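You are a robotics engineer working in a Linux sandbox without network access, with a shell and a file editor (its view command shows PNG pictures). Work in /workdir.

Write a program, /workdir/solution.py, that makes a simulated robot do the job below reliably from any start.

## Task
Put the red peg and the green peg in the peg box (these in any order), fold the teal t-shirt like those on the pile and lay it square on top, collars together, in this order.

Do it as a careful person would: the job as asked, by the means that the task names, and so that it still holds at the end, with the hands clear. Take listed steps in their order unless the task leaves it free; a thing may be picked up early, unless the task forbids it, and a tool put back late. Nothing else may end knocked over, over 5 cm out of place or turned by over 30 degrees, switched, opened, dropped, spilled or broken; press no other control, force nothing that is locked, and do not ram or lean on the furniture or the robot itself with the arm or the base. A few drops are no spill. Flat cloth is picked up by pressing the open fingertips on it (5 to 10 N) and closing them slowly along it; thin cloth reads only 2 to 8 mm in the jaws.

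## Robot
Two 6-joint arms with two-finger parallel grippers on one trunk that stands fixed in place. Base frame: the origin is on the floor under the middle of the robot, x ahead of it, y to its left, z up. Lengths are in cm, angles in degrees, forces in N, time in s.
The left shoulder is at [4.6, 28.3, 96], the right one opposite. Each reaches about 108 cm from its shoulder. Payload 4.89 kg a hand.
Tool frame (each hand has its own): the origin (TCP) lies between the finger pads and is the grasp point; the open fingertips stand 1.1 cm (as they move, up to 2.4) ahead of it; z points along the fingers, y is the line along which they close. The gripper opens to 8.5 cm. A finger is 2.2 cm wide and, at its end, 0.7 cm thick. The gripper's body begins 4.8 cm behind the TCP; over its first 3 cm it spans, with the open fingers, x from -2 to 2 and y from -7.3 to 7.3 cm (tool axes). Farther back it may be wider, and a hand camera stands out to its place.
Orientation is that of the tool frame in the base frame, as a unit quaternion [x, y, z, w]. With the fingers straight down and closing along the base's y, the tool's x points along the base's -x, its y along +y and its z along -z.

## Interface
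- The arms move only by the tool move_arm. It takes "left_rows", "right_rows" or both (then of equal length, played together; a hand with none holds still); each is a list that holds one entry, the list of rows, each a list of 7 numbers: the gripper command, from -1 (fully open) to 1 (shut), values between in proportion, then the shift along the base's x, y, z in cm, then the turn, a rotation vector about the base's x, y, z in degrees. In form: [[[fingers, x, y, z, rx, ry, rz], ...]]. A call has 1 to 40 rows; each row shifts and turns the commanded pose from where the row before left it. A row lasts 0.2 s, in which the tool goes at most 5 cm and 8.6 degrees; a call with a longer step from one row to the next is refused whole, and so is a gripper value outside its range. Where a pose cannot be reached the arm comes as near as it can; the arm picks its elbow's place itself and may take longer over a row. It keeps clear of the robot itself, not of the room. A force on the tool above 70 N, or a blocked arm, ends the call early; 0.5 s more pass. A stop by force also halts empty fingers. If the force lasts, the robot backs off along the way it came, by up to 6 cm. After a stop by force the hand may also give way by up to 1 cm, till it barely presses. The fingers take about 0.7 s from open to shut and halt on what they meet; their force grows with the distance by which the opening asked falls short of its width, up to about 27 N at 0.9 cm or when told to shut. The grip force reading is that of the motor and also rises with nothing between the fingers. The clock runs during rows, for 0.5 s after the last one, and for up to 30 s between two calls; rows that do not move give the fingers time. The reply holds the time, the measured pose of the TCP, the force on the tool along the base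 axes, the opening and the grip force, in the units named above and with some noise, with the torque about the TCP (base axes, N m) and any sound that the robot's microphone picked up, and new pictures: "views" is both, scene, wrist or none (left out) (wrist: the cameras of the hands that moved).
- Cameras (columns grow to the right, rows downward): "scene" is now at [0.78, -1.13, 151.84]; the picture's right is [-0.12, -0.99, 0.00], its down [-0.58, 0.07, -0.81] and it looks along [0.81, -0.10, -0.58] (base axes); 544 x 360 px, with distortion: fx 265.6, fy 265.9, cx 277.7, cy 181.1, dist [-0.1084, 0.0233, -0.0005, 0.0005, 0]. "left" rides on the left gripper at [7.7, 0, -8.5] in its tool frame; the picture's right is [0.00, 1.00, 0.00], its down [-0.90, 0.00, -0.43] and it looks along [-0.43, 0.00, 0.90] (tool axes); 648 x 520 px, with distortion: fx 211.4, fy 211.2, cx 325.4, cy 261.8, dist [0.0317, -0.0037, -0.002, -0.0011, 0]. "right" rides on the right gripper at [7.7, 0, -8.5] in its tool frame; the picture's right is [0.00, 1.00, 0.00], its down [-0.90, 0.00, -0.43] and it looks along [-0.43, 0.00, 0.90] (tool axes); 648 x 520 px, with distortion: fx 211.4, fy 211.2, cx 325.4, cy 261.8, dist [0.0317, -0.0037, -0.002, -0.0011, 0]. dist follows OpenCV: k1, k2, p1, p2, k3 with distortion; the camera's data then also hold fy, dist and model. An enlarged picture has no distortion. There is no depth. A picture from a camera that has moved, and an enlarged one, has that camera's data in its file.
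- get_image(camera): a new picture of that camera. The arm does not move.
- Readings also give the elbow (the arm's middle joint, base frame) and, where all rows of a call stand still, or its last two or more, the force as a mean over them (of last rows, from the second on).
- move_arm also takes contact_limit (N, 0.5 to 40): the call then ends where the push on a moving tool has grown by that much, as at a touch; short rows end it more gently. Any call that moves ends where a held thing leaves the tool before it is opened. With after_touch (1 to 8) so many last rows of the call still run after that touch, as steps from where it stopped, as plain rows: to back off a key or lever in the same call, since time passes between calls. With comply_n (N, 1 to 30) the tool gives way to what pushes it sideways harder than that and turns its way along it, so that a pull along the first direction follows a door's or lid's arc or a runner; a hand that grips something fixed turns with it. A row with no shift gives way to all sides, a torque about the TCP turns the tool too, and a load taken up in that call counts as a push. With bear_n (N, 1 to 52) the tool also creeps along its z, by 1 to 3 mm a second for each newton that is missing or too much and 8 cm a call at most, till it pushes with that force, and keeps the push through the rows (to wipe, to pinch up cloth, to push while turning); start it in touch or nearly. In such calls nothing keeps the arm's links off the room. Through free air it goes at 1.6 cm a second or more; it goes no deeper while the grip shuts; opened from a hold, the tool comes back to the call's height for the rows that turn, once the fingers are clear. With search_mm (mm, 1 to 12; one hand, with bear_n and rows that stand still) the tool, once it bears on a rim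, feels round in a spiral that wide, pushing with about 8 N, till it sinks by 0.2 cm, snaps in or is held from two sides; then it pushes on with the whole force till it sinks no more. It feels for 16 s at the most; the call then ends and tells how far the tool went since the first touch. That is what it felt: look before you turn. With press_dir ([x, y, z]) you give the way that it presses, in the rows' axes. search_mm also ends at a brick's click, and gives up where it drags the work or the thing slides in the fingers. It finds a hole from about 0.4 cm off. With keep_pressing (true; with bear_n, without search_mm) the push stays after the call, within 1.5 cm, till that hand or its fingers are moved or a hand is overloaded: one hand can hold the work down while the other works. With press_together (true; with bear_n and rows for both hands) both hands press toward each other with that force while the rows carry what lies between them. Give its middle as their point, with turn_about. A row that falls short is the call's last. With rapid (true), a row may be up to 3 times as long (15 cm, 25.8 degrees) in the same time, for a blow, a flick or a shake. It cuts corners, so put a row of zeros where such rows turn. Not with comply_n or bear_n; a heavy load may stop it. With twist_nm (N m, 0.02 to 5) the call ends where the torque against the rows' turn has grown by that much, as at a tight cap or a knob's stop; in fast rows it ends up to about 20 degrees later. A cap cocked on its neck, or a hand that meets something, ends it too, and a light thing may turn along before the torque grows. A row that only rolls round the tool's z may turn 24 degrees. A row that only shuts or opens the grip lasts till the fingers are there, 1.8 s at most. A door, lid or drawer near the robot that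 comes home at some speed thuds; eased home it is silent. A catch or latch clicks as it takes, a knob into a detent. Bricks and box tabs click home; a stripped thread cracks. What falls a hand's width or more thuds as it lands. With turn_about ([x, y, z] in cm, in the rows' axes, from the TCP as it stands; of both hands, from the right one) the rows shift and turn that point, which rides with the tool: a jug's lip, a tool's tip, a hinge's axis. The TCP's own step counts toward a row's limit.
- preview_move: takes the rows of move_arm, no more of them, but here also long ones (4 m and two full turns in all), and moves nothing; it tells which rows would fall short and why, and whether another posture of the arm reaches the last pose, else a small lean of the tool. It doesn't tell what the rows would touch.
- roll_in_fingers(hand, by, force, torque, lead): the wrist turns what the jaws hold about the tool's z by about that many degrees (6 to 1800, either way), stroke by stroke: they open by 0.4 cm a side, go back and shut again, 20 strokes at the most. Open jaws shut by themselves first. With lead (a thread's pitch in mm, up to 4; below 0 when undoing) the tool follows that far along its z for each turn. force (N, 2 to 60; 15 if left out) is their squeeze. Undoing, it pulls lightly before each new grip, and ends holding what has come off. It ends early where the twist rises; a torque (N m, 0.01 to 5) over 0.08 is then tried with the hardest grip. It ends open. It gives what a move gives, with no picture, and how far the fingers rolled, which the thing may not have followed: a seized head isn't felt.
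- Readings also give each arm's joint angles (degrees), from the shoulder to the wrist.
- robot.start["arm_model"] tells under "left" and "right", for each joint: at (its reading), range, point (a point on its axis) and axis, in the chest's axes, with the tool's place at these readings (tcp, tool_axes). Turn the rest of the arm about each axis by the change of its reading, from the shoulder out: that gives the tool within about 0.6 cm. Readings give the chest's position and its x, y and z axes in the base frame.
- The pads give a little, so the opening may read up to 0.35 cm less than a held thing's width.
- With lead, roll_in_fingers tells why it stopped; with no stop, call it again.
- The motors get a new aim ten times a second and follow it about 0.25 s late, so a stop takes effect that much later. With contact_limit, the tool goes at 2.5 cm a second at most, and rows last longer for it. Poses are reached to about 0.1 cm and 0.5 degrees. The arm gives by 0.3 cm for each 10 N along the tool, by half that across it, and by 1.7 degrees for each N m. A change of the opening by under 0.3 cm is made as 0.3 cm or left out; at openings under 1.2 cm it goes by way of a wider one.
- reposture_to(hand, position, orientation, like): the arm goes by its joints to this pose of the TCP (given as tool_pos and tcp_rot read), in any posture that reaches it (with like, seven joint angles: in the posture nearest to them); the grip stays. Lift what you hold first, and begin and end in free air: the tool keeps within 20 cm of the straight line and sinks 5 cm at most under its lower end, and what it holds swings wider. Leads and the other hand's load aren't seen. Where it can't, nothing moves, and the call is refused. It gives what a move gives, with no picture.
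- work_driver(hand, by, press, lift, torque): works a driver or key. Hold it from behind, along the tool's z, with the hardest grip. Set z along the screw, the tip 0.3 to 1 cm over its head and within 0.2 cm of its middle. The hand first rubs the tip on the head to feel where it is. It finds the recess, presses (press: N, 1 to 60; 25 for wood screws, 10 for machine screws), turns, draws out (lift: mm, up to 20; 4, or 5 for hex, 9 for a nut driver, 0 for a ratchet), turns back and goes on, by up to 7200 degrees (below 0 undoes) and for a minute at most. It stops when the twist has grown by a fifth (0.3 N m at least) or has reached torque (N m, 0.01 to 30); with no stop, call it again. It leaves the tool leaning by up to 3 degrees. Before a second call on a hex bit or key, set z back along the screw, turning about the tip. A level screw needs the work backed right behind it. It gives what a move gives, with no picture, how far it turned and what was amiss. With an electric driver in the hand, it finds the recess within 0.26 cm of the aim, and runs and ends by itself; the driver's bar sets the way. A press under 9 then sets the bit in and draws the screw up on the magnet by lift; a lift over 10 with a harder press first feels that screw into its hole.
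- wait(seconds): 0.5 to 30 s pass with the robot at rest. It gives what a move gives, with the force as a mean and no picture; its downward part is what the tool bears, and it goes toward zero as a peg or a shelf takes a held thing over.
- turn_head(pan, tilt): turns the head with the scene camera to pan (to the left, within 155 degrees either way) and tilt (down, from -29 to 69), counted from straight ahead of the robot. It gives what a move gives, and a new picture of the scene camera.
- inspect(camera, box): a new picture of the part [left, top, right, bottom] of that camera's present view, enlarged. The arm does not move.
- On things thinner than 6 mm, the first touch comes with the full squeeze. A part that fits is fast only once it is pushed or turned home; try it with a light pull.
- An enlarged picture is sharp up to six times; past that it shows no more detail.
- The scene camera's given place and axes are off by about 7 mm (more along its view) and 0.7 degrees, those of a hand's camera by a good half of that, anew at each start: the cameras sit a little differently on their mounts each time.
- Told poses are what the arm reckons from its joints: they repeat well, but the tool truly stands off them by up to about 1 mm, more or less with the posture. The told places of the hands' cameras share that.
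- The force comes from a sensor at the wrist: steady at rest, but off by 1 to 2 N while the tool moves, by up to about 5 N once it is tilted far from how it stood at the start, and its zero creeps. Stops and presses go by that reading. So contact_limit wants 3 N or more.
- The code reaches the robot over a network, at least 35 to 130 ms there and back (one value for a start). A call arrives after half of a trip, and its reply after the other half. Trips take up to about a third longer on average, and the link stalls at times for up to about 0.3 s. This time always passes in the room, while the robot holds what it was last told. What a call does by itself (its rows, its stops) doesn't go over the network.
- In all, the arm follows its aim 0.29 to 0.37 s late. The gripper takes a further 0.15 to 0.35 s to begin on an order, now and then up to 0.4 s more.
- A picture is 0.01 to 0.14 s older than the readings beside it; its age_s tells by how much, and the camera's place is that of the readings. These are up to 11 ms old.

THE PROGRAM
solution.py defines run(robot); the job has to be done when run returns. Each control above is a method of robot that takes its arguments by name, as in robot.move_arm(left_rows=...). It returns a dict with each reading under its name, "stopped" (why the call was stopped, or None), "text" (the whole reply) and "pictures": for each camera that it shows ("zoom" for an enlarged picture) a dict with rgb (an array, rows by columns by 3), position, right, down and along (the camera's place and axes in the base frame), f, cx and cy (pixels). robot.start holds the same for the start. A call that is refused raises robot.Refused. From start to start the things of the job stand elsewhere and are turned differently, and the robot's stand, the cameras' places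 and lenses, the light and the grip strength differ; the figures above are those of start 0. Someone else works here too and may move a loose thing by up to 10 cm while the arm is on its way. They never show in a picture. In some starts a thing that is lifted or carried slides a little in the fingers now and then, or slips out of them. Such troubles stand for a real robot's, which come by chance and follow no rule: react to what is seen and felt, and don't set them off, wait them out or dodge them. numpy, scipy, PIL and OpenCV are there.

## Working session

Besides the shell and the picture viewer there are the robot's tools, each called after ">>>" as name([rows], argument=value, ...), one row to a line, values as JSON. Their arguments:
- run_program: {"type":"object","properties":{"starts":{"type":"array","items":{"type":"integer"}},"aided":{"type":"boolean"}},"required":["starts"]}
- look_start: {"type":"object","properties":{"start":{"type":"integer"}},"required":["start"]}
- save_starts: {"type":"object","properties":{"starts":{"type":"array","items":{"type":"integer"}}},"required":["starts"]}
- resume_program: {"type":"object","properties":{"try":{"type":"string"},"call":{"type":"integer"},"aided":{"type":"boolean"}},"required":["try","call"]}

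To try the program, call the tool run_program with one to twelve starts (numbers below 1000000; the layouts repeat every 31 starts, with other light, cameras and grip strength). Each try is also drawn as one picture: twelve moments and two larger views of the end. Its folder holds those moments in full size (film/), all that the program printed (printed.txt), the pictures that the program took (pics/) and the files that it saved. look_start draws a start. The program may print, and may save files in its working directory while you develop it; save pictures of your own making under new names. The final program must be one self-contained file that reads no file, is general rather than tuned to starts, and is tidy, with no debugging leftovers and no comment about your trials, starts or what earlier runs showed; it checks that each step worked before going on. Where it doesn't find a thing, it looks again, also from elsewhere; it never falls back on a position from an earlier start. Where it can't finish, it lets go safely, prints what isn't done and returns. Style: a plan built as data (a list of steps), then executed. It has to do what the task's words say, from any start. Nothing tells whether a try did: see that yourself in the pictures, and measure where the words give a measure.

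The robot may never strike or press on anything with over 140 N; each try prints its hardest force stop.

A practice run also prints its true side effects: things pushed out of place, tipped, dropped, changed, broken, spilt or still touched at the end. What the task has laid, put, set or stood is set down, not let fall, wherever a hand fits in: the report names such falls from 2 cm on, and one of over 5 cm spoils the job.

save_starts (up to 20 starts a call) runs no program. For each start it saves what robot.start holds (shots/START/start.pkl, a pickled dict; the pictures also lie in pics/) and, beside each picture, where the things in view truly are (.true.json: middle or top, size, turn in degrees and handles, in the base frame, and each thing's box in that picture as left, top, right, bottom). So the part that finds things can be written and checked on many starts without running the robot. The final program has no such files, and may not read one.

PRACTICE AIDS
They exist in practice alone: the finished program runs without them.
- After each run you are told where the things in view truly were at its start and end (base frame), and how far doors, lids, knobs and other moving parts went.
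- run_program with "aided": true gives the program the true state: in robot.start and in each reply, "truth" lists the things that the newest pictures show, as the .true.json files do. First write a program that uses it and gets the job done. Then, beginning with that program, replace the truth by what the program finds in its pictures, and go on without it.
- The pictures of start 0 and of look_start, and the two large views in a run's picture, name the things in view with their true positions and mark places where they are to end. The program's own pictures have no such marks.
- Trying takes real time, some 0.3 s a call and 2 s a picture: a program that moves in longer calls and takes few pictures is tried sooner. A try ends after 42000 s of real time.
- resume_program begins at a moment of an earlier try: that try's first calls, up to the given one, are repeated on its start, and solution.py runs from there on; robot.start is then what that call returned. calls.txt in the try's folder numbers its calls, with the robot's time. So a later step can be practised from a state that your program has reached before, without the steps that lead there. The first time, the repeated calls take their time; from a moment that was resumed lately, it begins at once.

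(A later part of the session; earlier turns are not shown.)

View /workdir/tmp/a.png

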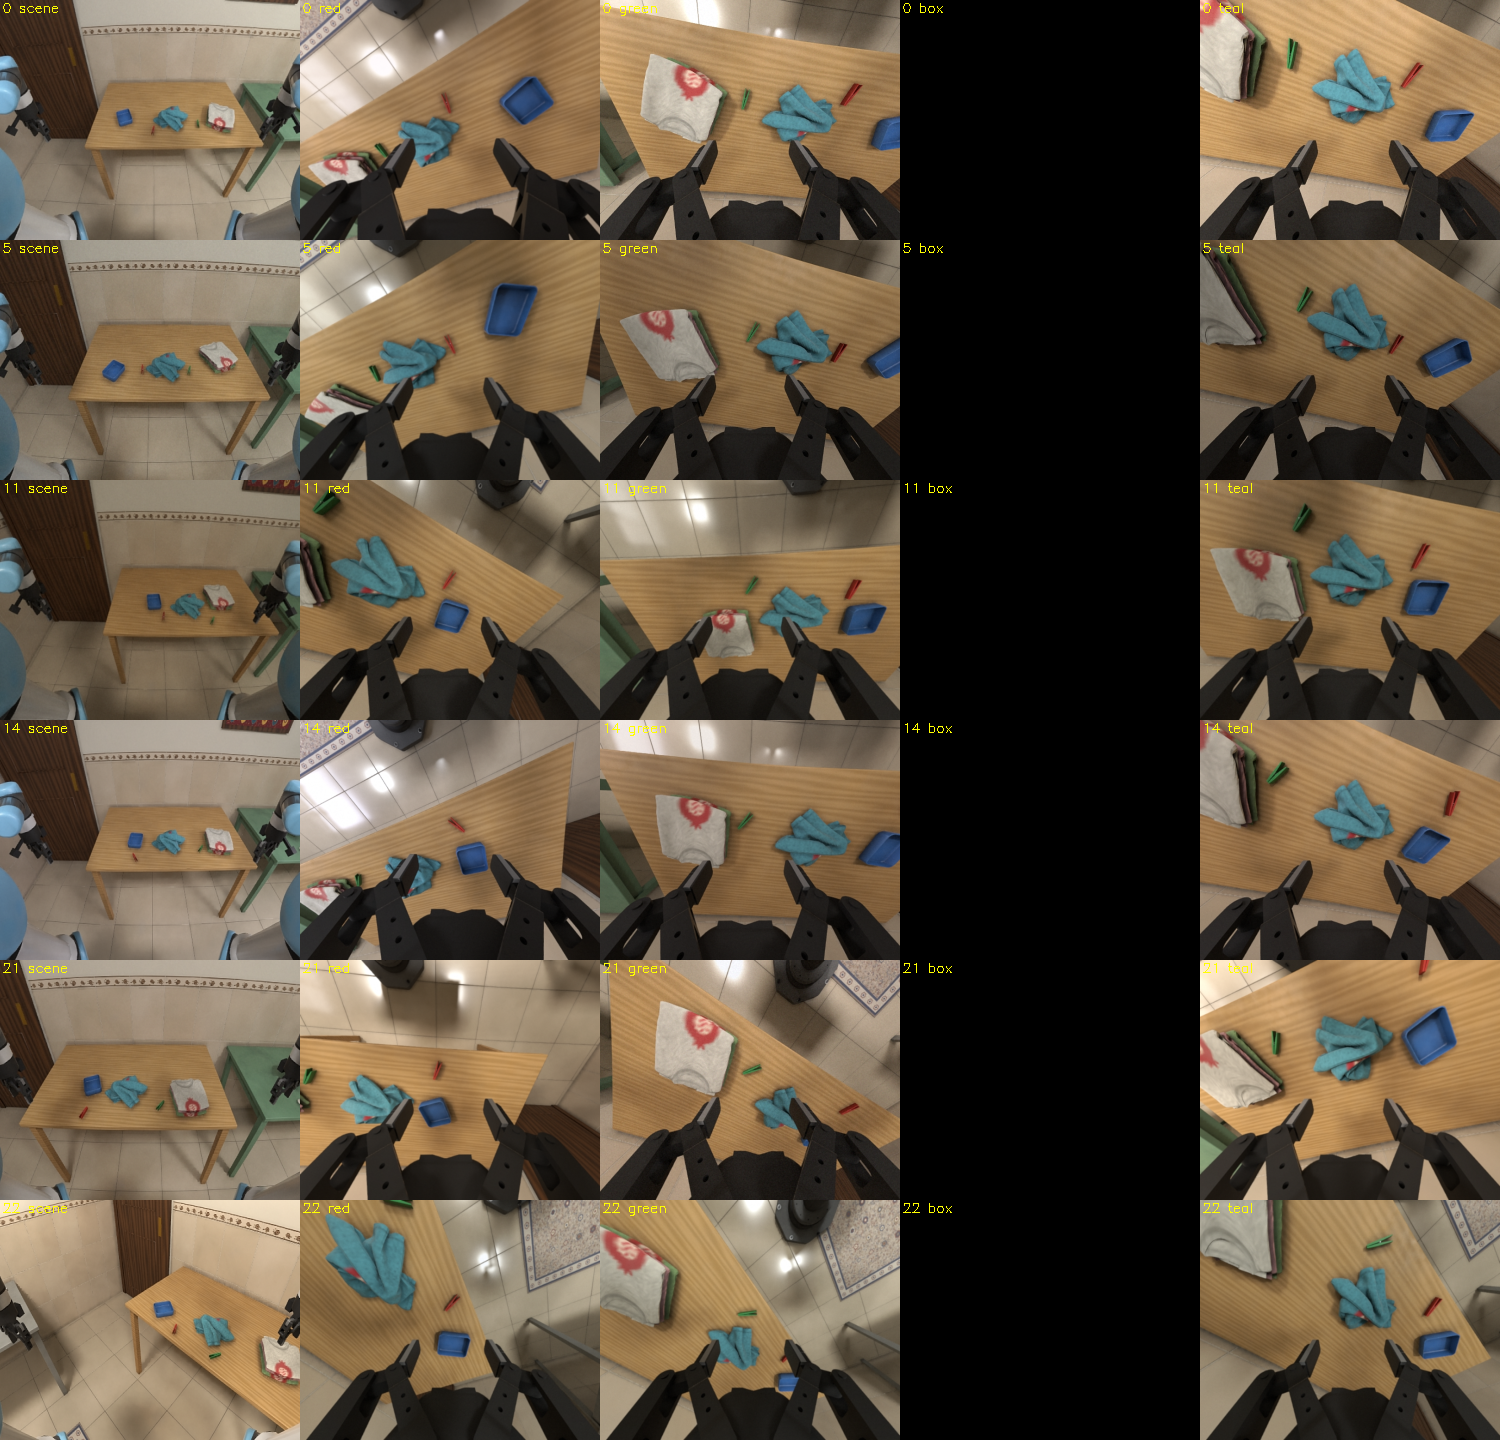

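```bash
cd /workdir; ls; ls dev runs
```

```text
dev
pics
runs
shots
solution.py
start0
tmp
dev:
base0.py
cam.py
chain.py
e1.py
e2.py
e3.py
e4.py
e5.py
e6.py
fs.txt
lay.py
lg.py
lib.py
mock0.py
o1.txt
o2.txt
opt.py
sheet.py

runs:
002_start1
004_start4
005_start4
006_start0
006_start11
006_start13
006_start15
006_start19
006_start2
006_start22
006_start25
006_start28
006_start29
006_start3
006_start9
008_start128
008_start159
008_start35
008_start4
008_start66
008_start97
009_start128
009_start159
009_start35
009_start4
009_start66
009_start97
010_start0
010_start11
010_start14
010_start21
010_start22
010_start5
```

```bash
cd /workdir/dev; cat lib.py
```

```text
import os, time, pickle
import numpy as np, cv2
from scipy.spatial.transform import Rotation as Rot
from scipy import ndimage, optimize
DOWN = Rot.from_quat([0,1,0,0]); HANDS=('left','right'); SIDE={'left':1,'right':-1}; OTHER={'left':'right','right':'left'}
A=lambda *a: np.array(a,float)
UP=A(0,0,1)
def unit(v): v=np.asarray(v,float); return v/max(np.linalg.norm(v),1e-9)
def head(a): return A(np.cos(np.radians(a)),np.sin(np.radians(a)),0)
def ang(v): return float(np.degrees(np.arctan2(v[1],v[0])))
def wrap(a): return (a+180)%360-180
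def ori(yaw=0, tilt=0, az=0): return Rot.from_rotvec(head(az-90)*np.radians(tilt))*Rot.from_euler('z',yaw,degrees=True)*DOWN
def gcmd(w): return float(np.clip(1-2*w/8.5,-1,1))
def tip(w): return 2.4-1.3*(w/8.5)**2.2
def joints(h,p,R):
    M=R.as_matrix(); z=M[:,2]; c=np.asarray(p)-24.2*z-A(6,42*SIDE[h],96); d=max(np.hypot(c[0],c[1]),13.5)
    phi=ang(c)+SIDE[h]*np.degrees(np.arcsin(13.4/d)); e=head(phi); a=-unit(np.cross(head(phi+90),z)); w=c-10*a
    L=np.hypot(w@e,w[2]); q3=np.arccos(np.clip((L*L-42.5**2-39.2**2)/(2*42.5*39.2),-1,1))
    q2=np.arctan2(w@e,w[2])-np.arctan2(39.2*np.sin(q3),42.5+39.2*np.cos(q3))
    q4=q2+q3+np.radians(wrap(np.degrees(np.arctan2(a[2],a@e))))
    q6=SIDE[h]*np.arctan2(-z@np.cross(a,-M[:,0]),a@-M[:,0])
    return L,np.degrees([q2,q3,q4,q6])
def slack(h,p,R):
    L,(q2,q3,q4,q6)=joints(h,p,R)
    return min(81.5-L,(112-q2)/3,(150-q3)/3,(273-q4)/3,(175-abs(q6))/3)
def tcp(F,R,w): return np.asarray(F,float)-tip(w)*R.apply(UP)
def radial(h,F): return ang(np.asarray(F)-A(6,42*SIDE[h],0))
def lean(h,F,yaw,az=None,least=0,most=60,need=1.5):
    az=radial(h,F) if az is None else az; best=None
    for t in np.arange(least,most+1,2.):
        R=ori(yaw,t,az); m=slack(h,tcp(F,R,0),R)
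        if m>=need: return R
        if best is None or m>best[0]: best=m,R
    return best[1]
def within(h,F,R):
    for t in range(0,46):
        Q=Rot.from_rotvec(head(radial(h,F)-90)*np.radians(t))*R
        if joints(h,tcp(F,Q,0),Q)[0]<80.5:
            return Q
    return R
LOG=open('log.txt','w') if __name__!='lib' else None
def log(*a): print(*a,file=LOG,flush=True)
def rnd(x): return np.round(np.asarray(x,float),1).tolist()
class Bot:
    def __init__(s, robot):
        s.r=robot; s.last=robot.start; s.t0=time.time(); s.calls=0
        s.w={h:(robot.start[h+'_opening'] if robot.start[h+'_opening']>1.2 else 0) for h in HANDS}
        s.p={}; s.R={}
        for h in HANDS: s.sync(h)
    def sync(s,h): s.p[h]=s.pos(h); s.R[h]=Rot.from_quat(s.last[h+'_tcp_rot'])
    def pos(s,h): return np.array(s.last[h+'_tool_pos'])
    def F(s,h): return s.p[h]+tip(s.w[h])*s.R[h].apply(UP)
    def show(s,tag='',hs=HANDS):
        l=s.last
        log(s.calls,tag,'t=%.1f real=%d'%(l['clock'],time.time()-s.t0),*['| %s %s F%s o%.2f g%.0f'%(h[0],rnd(l[h+'_tool_pos']),rnd(l[h+'_wrist_force']),l[h+'_opening'],l[h+'_grasp_force']) for h in hs], (l['stopped'] or '')[:120])
    def path(s,*keys,step=4.9,tag='',**kw):
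        hs=[h for h in HANDS if any(h in k for k in keys)]; rows={h:[] for h in hs}; fast=False; worst=9
        for k in keys:
            n=k.get('n',1); st=k.get('step',step); d={}; fast|=st>5
            for h in hs:
                F,R,w=(tuple(k.get(h,()))+(None,)*3)[:3]
                F=s.F(h) if F is None else F; R=s.R[h] if R is None else R; w=s.w[h] if w is None else w; R=within(h,F,R); p=tcp(F,R,w)
                d[h]=(s.p[h],s.R[h],p-s.p[h],(R*s.R[h].inv()).as_rotvec(degrees=True),s.w[h],w); s.p[h],s.R[h],s.w[h]=p,R,w
                n=max(n,int(np.ceil(np.linalg.norm(d[h][2])/st)),int(np.ceil(np.linalg.norm(d[h][3])/(8.5*max(1,st/5)))))
            for h in hs:
                p0,R0,dp,dr,w0,w1=d[h]
                rows[h]+=[[gcmd(w0+(w1-w0)*(i+1)/n),*map(float,dp/n),*map(float,dr/n)] for i in range(n)]
                for i in range(1,n+1):
                    R=Rot.from_rotvec(dr*i/n,degrees=True)*R0; m=slack(h,p0+dp*i/n,R)
                    if m<min(worst,0.3): log('   TIGHT',tag,h,rnd(p0+dp*i/n),round(m,1),rnd(joints(h,p0+dp*i/n,R)[1])); worst=m
        if fast: kw['rapid']=True
        n=len(rows[hs[0]])
        for i in range(0,n,40):
            s.calls+=1; s.last=s.r.move_arm(**{h+'_rows':[v[i:i+40]] for h,v in rows.items()},**kw)
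            if s.last['stopped']: break
        s.show(tag+' n=%d'%n,hs); short=[l[:200] for l in s.last['text'].split('\n') if 'short' in l]
        off={h:np.linalg.norm(s.pos(h)-s.p[h]) for h in hs}
        if short or max(off.values())>1.5: log('   OFF',off,short)
        if s.last['stopped'] or short or max(off.values())>2.5:
            for h in hs: s.sync(h)
        return s.last
    def snap(s,name,cam='scene',box=None):
        s.calls+=1; r=s.r.get_image(camera=cam) if box is None else s.r.inspect(camera=cam,box=[int(x) for x in box])
        p=list(r['pictures'].values())[0]
        for t in r.get('truth') or []:
            if 'teal' in t['name']: s.tr=t; log('  ',name,t['own_corners'],t['neck'],t['top_z'])
        p['truth']=r.get('truth'); p['state']={k:v for k,v in s.last.items() if k.startswith(HANDS)}; pickle.dump(p,open(name+'.pkl','wb')); return p
def project(p,P):
    d=np.asarray(P,float)-p['position']; z=d@p['along']; zz=np.maximum(z,1e-3); x=d@p['right']/zz; y=d@p['down']/zz; r2=x*x+y*y
    if p.get('dist') is not None:
        k1,k2,p1,p2,k3=p['dist']; g=1+k1*r2+k2*r2**2+k3*r2**3
        x,y=x*g+2*p1*x*y+p2*(r2+2*x*x), y*g+p1*(r2+2*y*y)+2*p2*x*y
    bad=(z<=0)|(r2>4.5)
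    return np.stack([np.where(bad,-1e4,p['f']*x+p['cx']),np.where(bad,-1e4,p.get('fy',p['f'])*y+p['cy'])],-1)
def top(p,c,half=45,s=4,z=74.3):
    g=(np.arange(2*half*s)+.5)/s-half; X,Y=np.meshgrid(c[0]+g,c[1]+g,indexing='ij')
    uv=project(p,np.stack([X,Y,X*0+z],-1)).astype(np.float32)
    return cv2.remap(p['rgb'],uv[...,0],uv[...,1],cv2.INTER_LINEAR)
def teal(im):
    r,g,b=np.moveaxis(cv2.GaussianBlur(im,(3,3),0).astype(float),-1,0)
    return (r<0.85*g)&(b>0.85*g)&(b<1.45*g)&(g>20)
def edge_t(s): return np.interp(np.abs(s),[0,3,6,26.2],[2,1.5,0,11])
def fit_collar(p,c,half=45,s=4):
    m=teal(top(p,c,half,s)); lab,n=ndimage.label(ndimage.binary_opening(m,iterations=2)); m=ndimage.binary_fill_holes(lab==1+np.argmax(np.bincount(lab.ravel())[1:]))
    D=(ndimage.distance_transform_edt(m)-ndimage.distance_transform_edt(~m)-0.5*(2*m-1))/s
    S=np.linspace(-16,16,33); T=edge_t(S); o=np.asarray(c[:2])-half
    def cost(x,y,a):
        ca,sa=np.cos(a)[...,None],np.sin(a)[...,None]; tot=0
        for dt,want in ((0,0),(1.5,1.35),(-1.5,-1.35)):
            X=x[...,None]+(T+dt)*ca-S*sa; Y=y[...,None]+(T+dt)*sa+S*ca
            tot=tot+np.minimum(np.abs(ndimage.map_coordinates(D,[(X-o[0])*s-.5,(Y-o[1])*s-.5],order=1,mode='nearest')-want),1.5).mean(-1)
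        return tot/3
    C=max(cv2.findContours(m.astype(np.uint8),cv2.RETR_EXTERNAL,cv2.CHAIN_APPROX_NONE)[0],key=len)[::3,0,::-1]/s+o
    a=np.radians(np.arange(0,360,4.))[None]+0*C[:,:1]; x=C[:,:1]+6*np.sin(a); y=C[:,1:]-6*np.cos(a); k=np.argsort(cost(x,y,a).ravel())[:8]
    r=min((optimize.minimize(lambda q:cost(q[:1],q[1:2],q[2:]/15)[0],q,method='Nelder-Mead',options=dict(xatol=.05,fatol=.005,initial_simplex=q+np.vstack([np.zeros(3),np.eye(3)*.6]))) for q in (A(x.flat[i],y.flat[i],15*a.flat[i]) for i in k)),key=lambda r:r.fun)
    return A(r.x[0],r.x[1],74),float(np.degrees(r.x[2]/15)),r.fun
def thing(rep,n): return [t for t in rep['truth'] if t['name']==n][0]
def pegs_truth(b):
    st=b.r.start; bx=thing(st,'eid pegs'); box=np.array(bx['top']); by=(bx['yaw']+180)%180-90; ax=head(by+90)
    b.path(dict(right=(A(55,-50,105),ori(),0)),dict(n=4),step=10,tag='empty')
    for n,off in (('red peg',2),('green peg',-2)):
        t=thing(st,n); p=np.array(t['centre']); R=lean('left',p,t['yaw']); z=R.apply(UP); q=p-UP*0.3
        b.path(dict(left=(q-z*8,R,4.5),step=10),dict(left=(q,),step=3),dict(n=1),dict(left=(None,None,0)),dict(n=2),
               dict(left=(p+UP*10,)),dict(left=(box+ax*off+UP*10,ori(by))),dict(left=(box+ax*off+UP*0.9,),step=3),dict(n=1),dict(left=(None,None,3.2)),dict(n=2),dict(left=(box+ax*off+UP*12,)),tag='peg')
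def variant(robot,table):
    f=robot.start['pictures']['scene']['f']
    return int(np.argmin([abs(f-x) for x in table]))
```

```bash
cd /workdir/dev; cat e5.py; cat e6.py
```

```text
FS=[248.3, 311.0, 292.2, 276.9, 288.0, 249.4]
CFG=[dict(F=1,s=10.6,order='hc',bite=1),dict(F=1,s=13.5,order='ch',bite=0),dict(F=1,s=16.5,order='hc',bite=1),dict(F=1,s=20,order='ch',bite=0),
     dict(F=0,s=13.5,order='hc',bite=1,half='collar'),dict(F=0,s=17,order='ch',bite=0,half='hem1')]
X0,YC=57,-5.5
def P(u,v,h): return A(X0+u,YC+v,74+h)
def at(p,h): return A(p[0],p[1],74+h)
def pinch(b,spots,w=3.5,h=0.05,tag='pinch'):
    hi={k:(at(p,7),R,w) for k,(p,R) in spots.items()}
    lo={k:(at(p,h+1.1*abs(R.as_matrix()[2,0])),R,w) for k,(p,R) in spots.items()}
    b.path(dict({k:(at(b.F(k),max(b.F(k)[2]-74,7)),) for k in spots}),dict(hi,step=10),{k:(v[0]+UP*1.3,) for k,v in lo.items()},tag='above')
    b.path(dict(lo,n=2),dict(n=1),dict({k:(None,None,0) for k in spots},n=4),dict(n=1),tag=tag)
def yawfor(h,F,d):
    y=ang(d)-90; r=radial(h,F)-10*SIDE[h]
    return r+(y-r+90)%180-90
def flatR(h,F,d):
    y=yawfor(h,F,d); return lean(h,F,y,az=y,most=34)
def park(h): return (P(-4,42*SIDE[h],36),ori(-45*SIDE[h]),4)
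def look(b,name,u=8,h='right'):
    b.path({k:(at(b.F(k),max(b.F(k)[2]-74,16)),) for k in HANDS},dict({k:park(k) for k in HANDS},step=12),tag='park')
    b.snap(name+'s',box=[170,90,380,260])
    b.path({h:(P(u,0,36),ori(0,12,0),8.5),'step':12},dict(n=1),tag='look'); p=b.snap(name,cam=h)
    b.path({h:park(h),'step':12}); return p
def both(u,h,L,t=None,v=0,out=0):
    d={}
    for k in HANDS:
        F=P(u,v+SIDE[k]*L/2,h); R=lean(k,F,-90*SIDE[k],az=0) if t is None else ori(-90*SIDE[k],t,0)
        d[k]=(F,Rot.from_euler('x',-out*SIDE[k],degrees=True)*R)
    return d
OPEN=dict(left=(None,None,4),right=(None,None,4))
def fling(b,L,hang,xmax,uend):
    xs=[-12,-10,-24,-39,-27,-14,-2,-4,-1,0,0,0]; zs=[44,43,42,42,51,45,42,48,34,20,14,5]; k=hang/41
    keys=[dict(both(xmax-X0+x*min(k+.1,1),max(z*k,5),L,25),step=14.9) for x,z in zip(xs,zs)]
    b.path(dict(keys[0],step=6),dict(n=4),tag='ready'); b.snap('ready%d'%hang,box=[100,0,450,280])
    b.path(*keys[1:],tag='fling'); b.snap('flung%d'%hang,box=[150,60,400,260])
    b.path(both(uend+4,4,L,10),both(uend,1,L,10),dict(OPEN,n=2),dict(n=2),both(uend-3,8,L,10),tag='back')
def run(robot):
    b=Bot(robot); V=variant(robot,FS); C=CFG[V]; print('variant',V); log(C)
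    S2=np.array(thing(robot.start,'teal t-shirt')['own_corners'][3])
    pile=dict(centre=[78.7,-43.7,79.2],yaw=-87)
    robot.turn_head(pan=-3,tilt=42); b.calls+=1
    pegs_truth(b); look(b,'heap',u=10,h='left')
    H='right' if C['F'] else 'left'; G=OTHER[H]
    p=S2+A(0,-1,0); pinch(b,{H:(p,flatR(H,p,A(0,1,0)))})
    top_=P(14,-2*SIDE[G],67); az=-40*SIDE[G]; Rg=ori(az,70,az); z=Rg.apply(UP)
    pre=at(top_,16)-z*20
    b.path({H:(at(b.F(H),20)+A(-3,-4,0),),G:(pre-z*6+UP*10,ori(az,40,az),8.5),'step':7},{H:(top_,lean(H,top_,-60*SIDE[H],need=3)),G:(pre+head(az+90*SIDE[G])*-8,Rg),'step':7},dict(n=5),tag='lift')
    b.snap('h0',box=[110,20,440,300]); b.snap('h1',cam=G)
    b.path({G:(pre+z*6,)},tag='pre'); b.snap('h2',cam=G); b.snap('h3',box=[110,20,440,300])
    oc=np.array(b.tr['own_corners']); q=oc[np.argmin(oc[:2,2])]; g=q+UP*2.4
    b.path({G:(g-z*7,)},{G:(g+z*1.8,)},dict(n=1),{G:(g+z*2.8,None,0),'n':3},dict(n=1),tag='grab')
    L=51
    if C['F']:
        b.path(both(8,42,L-12,0),both(0,36,L,0),dict(n=2),tag='spread'); b.snap('diag',box=[100,20,450,300])
        e=both(30,2.5,L-5,v=1); e['left']=(e['left'][0]+UP*4,e['left'][1])
        b.path(both(-6,30,L,0),both(-4,16,L,0),both(6,8,L,0,v=2),both(24,6,L,v=3),e,dict(OPEN,n=2),dict(n=2),{k:(v[0]+A(2,0,10),) for k,v in e.items()},tag='lay')
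    else:
        b.path(both(8,42,L-12,0),both(8,38,L,0),dict(n=2),tag='spread')
        fling(b,L,30,92,4)
    pic=look(b,'dlaid'); o,a,c=fit_collar(pic,P(20,0,0)); nk=np.array(b.tr['neck']); err=(o+head(a)*2-nk)[:2]; log('fit',rnd(o),round(a),round(c,2),rnd(err))
    if np.linalg.norm(err)>3:
        d=np.array(b.tr['own_corners'][2])-nk; a=ang(d)+71*(-1 if C['F'] else 1)*(1 if C['F'] else -1); o=nk-2*head(a); log('truthfit',a)
    et=head(a); es=head(a+90); s=C['s']; w=3.2
    pts=sorted([o+k*s*es+(edge_t(s)+0.8)*et for k in (1,-1)],key=lambda p:-p[1]); sp={}
    for k,p in zip(HANDS,pts):
        y=(a+90)%180-90-90*SIDE[k]; sp[k]=(p,ori(y,10 if s<12 else 0,y))
    pinch(b,sp,w=w,tag='shoulders'); th=edge_t(s)+2.4; L=2*s+0.5; out=8 if s<12 else 0
    mid=(b.F('left')+b.F('right'))/2
    b.path({k:(at(b.F(k),10),) for k in HANDS},both(12,32,L,0,out=out),both(8,45,L,0,out=out),dict(n=4),tag='hang'); b.snap('hang',box=[130,20,420,280])
    if C['F']:
        ue=45-th; e=both(ue,1,L,out=out)
        b.path(both(-6,42,L,0,out=out),both(-4,22,L,0,out=out),both(8,8,L,0,out=out),both(ue-6,4,L,out=out),e,dict(n=1),tag='lay'); b.snap('held',box=[150,60,400,260])
        b.path(dict(OPEN,n=2),dict(n=2),{k:(v[0]+A(1.5,0,0),) for k,v in e.items()},{k:(v[0]+A(1.5,0,8),) for k,v in e.items()},tag='free')
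    else: fling(b,L,int(44.5-th),97,1+th)
    look(b,'flat'); oc=np.array(b.tr['own_corners']); nk=np.array(b.tr['neck']); hem=oc[:2].mean(0); et=unit(at(hem,0)-at(nk,0)); es=np.cross(UP,et)
    o=at(hem,0)-43.5*et; log('len',np.linalg.norm((hem-nk)[:2]))
    S=lambda s,t,h=0:o+s*es+t*et+UP*h
    def fold(h,p,mirror,w=3.2,name=''):
        d=unit(at(p,0)-at(mirror,0)); r=np.linalg.norm((p-mirror)[:2])/2; c=at((p+mirror)/2,0); q=p+d*w/2
        pinch(b,{h:(q,flatR(h,q,d))},w=w,tag=name); ks=[]
        for f,hh in ((0.9,0.55),(0.1,0.85),(-0.6,0.55)): F=c+d*r*f+UP*(r*hh+1); ks.append({h:(F,flatR(h,F,d)),'step':4})
        F=c-d*r+UP*1.2; R=flatR(h,F,d); F=F+UP*1.1*abs(R.as_matrix()[2,0])
        b.path(*ks,{h:(F,R),'step':3},{h:(F-d*0.5,None,3.5),'n':2},dict(n=2),{h:(F-d*2,)},{h:(F-d*2+UP*9,)},tag='over')
    for part in C['order']:
        for h in HANDS:
            k=SIDE[h]*np.sign(es[1])
            if part=='h':
                t=41 if C['F'] else 36; fold(h,S(k*14.6,t),S(k*5.8,t),name='hem')
            else:
                tipp=max(oc[2:],key=lambda q:k*(q-o)@es); ss,tt=k*(tipp-o)@es,(tipp-o)@et; log('sleeve',h,round(ss,1),round(tt,1))
                if ss>21: s_=ss-2.8-2.5; fold(h,S(k*s_,tt+5),S(k*(21.2-s_),tt+5),name='cuff')
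                else: fold(h,S(k*14.4,15),S(k*6.6,15),w=3.6,name='side')
            b.path({h:(P(4,36*SIDE[h],20),ori(-20*SIDE[h])),'step':12})
        look(b,'side_'+part)
    oc=np.array(b.tr['own_corners']); nk=np.array(b.tr['neck']); uf=-4.5 if C['bite'] else 3; w=3.6
    if C['F'] or C['half']=='collar':
        t0=(oc[:2].mean(0)-o)@et if C['F'] else 1.3; sg=-1 if C['F'] else 1; d=et*sg; a=ang(d); sp={}
        for k in HANDS: y=a-90*SIDE[k]; sp[k]=(S(8*SIDE[k]*np.sign(es[1]),t0)+d*1.0,ori(y,14,y))
        pinch(b,sp,w=w,tag='half'); rho=(20.5 if C['F'] else 21.7)-2.8; L=16.3
        K=lambda u,h:both(u,h,L,0,out=14)
        b.path({k:(at(b.F(k),2),) for k in HANDS},dict(K(uf-rho,3),step=4),K(uf-.7*rho,.6*rho+2),K(uf,.82*rho+2),tag='carry'); b.snap('mid',box=[150,60,400,280])
        b.path(dict(K(uf+.65*rho,.5*rho+2),step=4),dict(K(uf+rho-0.5,2.2),step=3),dict(OPEN,n=2),dict(n=2),K(uf+rho+2,2.2),K(uf+rho+2,10),tag='down')
        edge=P(uf,0,0); d=A(1,0,0); flip=C['F']
    else:
        t0=(oc[:2].mean(0)-o)@et; p=S(0,t0-1.2); h='right'; pinch(b,{h:(p,lean(h,p,-60,az=30))},w=w,tag='half1'); rho=17.7; c=S(0,23); R=ori(-90+ang(et))
        b.path({h:(c+et*rho*.75+UP*(.5*rho+2),),'step':4},{h:(c+UP*(.82*rho+2),R)},tag='carry'); b.snap('mid',box=[150,60,400,280])
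        b.path({h:(c-et*rho*.65+UP*(.5*rho+2),),'step':4},{h:(c-et*(rho-.5)+UP*2.2,),'step':3},{h:(None,None,4),'n':2},dict(n=2),{h:(c-et*(rho+2)+UP*2.2,)},{h:(c-et*(rho+2)+UP*10,)},tag='down')
        edge=c; d=-et; flip=0
    pic=look(b,'packet',u=2); h='right'
    m=teal(top(pic,edge,30,4,75)); g=(np.argwhere(m)+.5)/4-30; n=np.cross(UP,d); al=g@d[:2]; la=g@n[:2]; k=(al>-6)&(al<26)&(np.abs(la)<20)
    if (k&(al<10)).sum()>1500:
        near=k&(al<10); l0,l1=np.percentile(la[near],[1,99]); a0=np.percentile(al[k&(np.abs(la-(l0+l1)/2)<4)],0.5); log('edge',rnd([a0,l0,l1,np.percentile(al[k],99.7)]))
        edge=edge+d*a0+n*(l0+l1)/2
    a=ang(d); y=a+90 if d[0]>0 else wrap(a-90)
    y=(y+180)%360-180; y=y if y>0 else y+180
    if C['bite']:
        R=ori(y,65,a); F=at(edge+d*3.1,0.4); F[0]=min(F[0],X0-1.2)
        b.path({h:(F-d*9+UP*12,R,6),'step':10},{h:(F-d*8,)},tag='prebite'); b.snap('prebite',cam=h)
        b.path({h:(F,),'step':3},dict(n=1),{h:(None,None,0),'n':3},dict(n=1),tag='bite'); hold=(F-edge)@d
    else:
        R=ori(y,15,a); F=at(edge+d*1.9,0.7)
        b.path({h:(F+UP*8,R,5.4),'step':10},{h:(F+UP*1.5,)},tag='above'); b.path({h:(F,),'n':2},dict(n=1),{h:(None,None,0),'n':5},dict(n=1),tag='toppinch'); hold=3.5
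    hang=23-hold; F=b.F(h); c=head(pile['yaw']+90); pa=ang(c); Q=at(pile['centre'],6.2)+c*11.7
    b.path({h:(F+UP*6+d*1,)},{h:(F+d*12+UP*(hang+9),ori(y,20,a))},dict(n=2),tag='up'); b.snap('carry',box=[150,40,420,280])
    if flip: b.path({h:(None,ori(y-60)),'step':7},{h:(None,ori(y-120)),'step':7},{h:(None,ori(y-180)),'step':7},tag='flip'); y=pa-90
    else: y=pa+90
    T=lambda back,up,t:{h:(Q-c*back+UP*up,ori(y,t,pa))}
    b.path(T(-1.5,hang+4,35),dict(n=4),tag='pile'); b.snap('hover',box=[250,40,500,260])
    b.path(dict(T(-1.2,hang+0.5,35),n=2),dict(T(3,hang-2.5,38),step=2.5),dict(T(hang-4,5,55),step=3),dict(T(hang,1.8,65 if C['bite'] else 50),step=2),dict(n=1),tag='place'); b.snap('placed',box=[290,90,470,240])
    b.path({h:(None,None,3.5),'n':2},dict(n=2),{h:(b.F(h)-c*7+UP*0.5,),'step':2.5},{h:(b.F(h)-c*9+UP*14,)},tag='leave')
    b.path({h:(Q-c*22+UP*28,ori(pa,10,pa),8.5),'step':10},dict(n=1)); b.snap('final',cam=h)
    b.path({h:(P(-10,-60,36),ori(20)),'step':10}); b.snap('finals',box=[300,110,450,230])
def at(p,h): return A(p[0],p[1],74+h)
def piles(r): return sorted([t for t in r['truth'] if t['name']=='folded t-shirt'],key=lambda t:-t['centre'][2])
def best(p): return min(HANDS,key=lambda h:np.linalg.norm((np.asarray(p)-A(6,42*SIDE[h],0))[:2]))
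def park(h): return (A(45,52*SIDE[h],105),ori(-20*SIDE[h]),8.5)
def view(b,name,p,h=None,H=26):
    h=h or best(p); az=radial(h,p); base=A(6,42*SIDE[h],0); d=min(np.linalg.norm((p-base)[:2])-2,92)
    F=at(base+head(az)*d,H); b.path({h:(F,ori(az,0,az),8.5),OTHER[h]:park(OTHER[h])},dict(n=1),step=10,tag='view'); r=b.snap(name,cam=h)
    ps=piles(r)
    if name.startswith('pile'): log('   PILE',[(t['centre'],t['yaw'],t['tilt']) for t in ps])
    if name.startswith('box'): log('   BOX',[(t['name'],t['centre'],t['yaw'],t['tilt']) for t in r['truth'] if 'peg' in t['name'] and 'centre' in t])
    return r
def run(robot):
    b=Bot(robot); rng=np.random.default_rng(int(robot.start['pictures']['scene']['f']*10)); V=int(rng.integers(1000))
    b.path({h:park(h) for h in HANDS},step=10); robot.turn_head(pan=0,tilt=40); r=b.snap('scene')
    for n in ('red peg','green peg','peg box','teal t-shirt'):
        try: p=np.array(thing(r,n)['centre'])
        except IndexError: log('unseen',n); continue
        view(b,n.split()[0 if n!='peg box' else 1],p+A(*rng.normal(0,2,2),0))
    t=piles(r)[0]; c=np.array(t['centre']); view(b,'pile0',c); h=best(c); az=radial(h,c); u=unit(at(c,0)-at(thing(r,'teal t-shirt')['centre'],0)); eu=np.cross(UP,u)
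    for i,(press,d,turn) in enumerate(((0.25,-eu*6+u*3,0),(0.6,eu*6-u*3,15))):
        F=at(c,9); R=lean(h,F,az,most=34); b.path({h:(F+UP*6,R,8.0),'step':10},{h:(F,)},tag='above')
        b.path({h:(F-UP*5,)},step=1,contact_limit=4,tag='touch'); F=b.F(h)-UP*press
        b.path({h:(F,)},dict(n=1),tag='press'); b.path({h:(F+d,Rot.from_euler('z',turn,degrees=True)*b.R[h])},step=2,tag='drag'); b.path({h:(b.F(h)+UP*8,)})
        t=piles(view(b,'pile%d'%(i+1),c))[0]; c=np.array(t['centre'])
    a=t['yaw']+90; d=head(a+90); F=at(c-d*14,0.5); R=ori(a+90 if h=='right' else a-90)
    R=lean(h,F,a+90 if h=='right' else a-90,az=a+90,most=20)
    b.path({h:(F+UP*12,R,8.0),'step':10},{h:(F,)},tag='beside'); b.path({h:(F+d*8,)},step=2,tag='push'); b.path({h:(F+d*6,)},{h:(F+d*6+UP*12,)})
    view(b,'pile3',c)
    try: t=thing(r,'peg box')
    except IndexError: return
    c=np.array(t['centre']); h='left'; az=radial(h,c); k=min(range(4),key=lambda k:abs(wrap(t['yaw']+90*k-az-90))); n=head(t['yaw']+90*k); p=at(c+n*(5.3 if k%2==0 else 6.3),1.3)
    R=lean(h,p,ang(n)-90,az=ang(n)-90,most=34)
    b.path({h:(p+UP*10,R,3),'right':park('right'),'step':10},{h:(p,)},tag='wall'); b.path({h:(None,None,0)},tag='shut'); log(b.last['text'][:600])
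    q=p+n*8-eu*3; b.path({h:(p+UP*1,)},{h:(q+UP*1,)},{h:(q,)},step=3,tag='move'); b.path({h:(None,None,3)},tag='open'); b.path({h:(q+UP*10,)}); view(b,'box1',c+n*8,h); log('want',rnd(c+q-p))
    F=b.F(h)
    b.path({h:(None,None,3.5)},tag='t0'); b.path({h:(F-UP*.18,None,0),'n':4},dict(n=1),tag='t1'); log(b.last['text'][:600])
    b.path({h:(F,None,3.5)},tag='t0'); b.path({h:(F-UP*.02,None,1.4),'n':3},{h:(None,None,0)},tag='t2')
    b.path({h:(F,None,3.5)},tag='t0'); b.path({h:(F-UP*2,None,0),'n':4},tag='t3')
```

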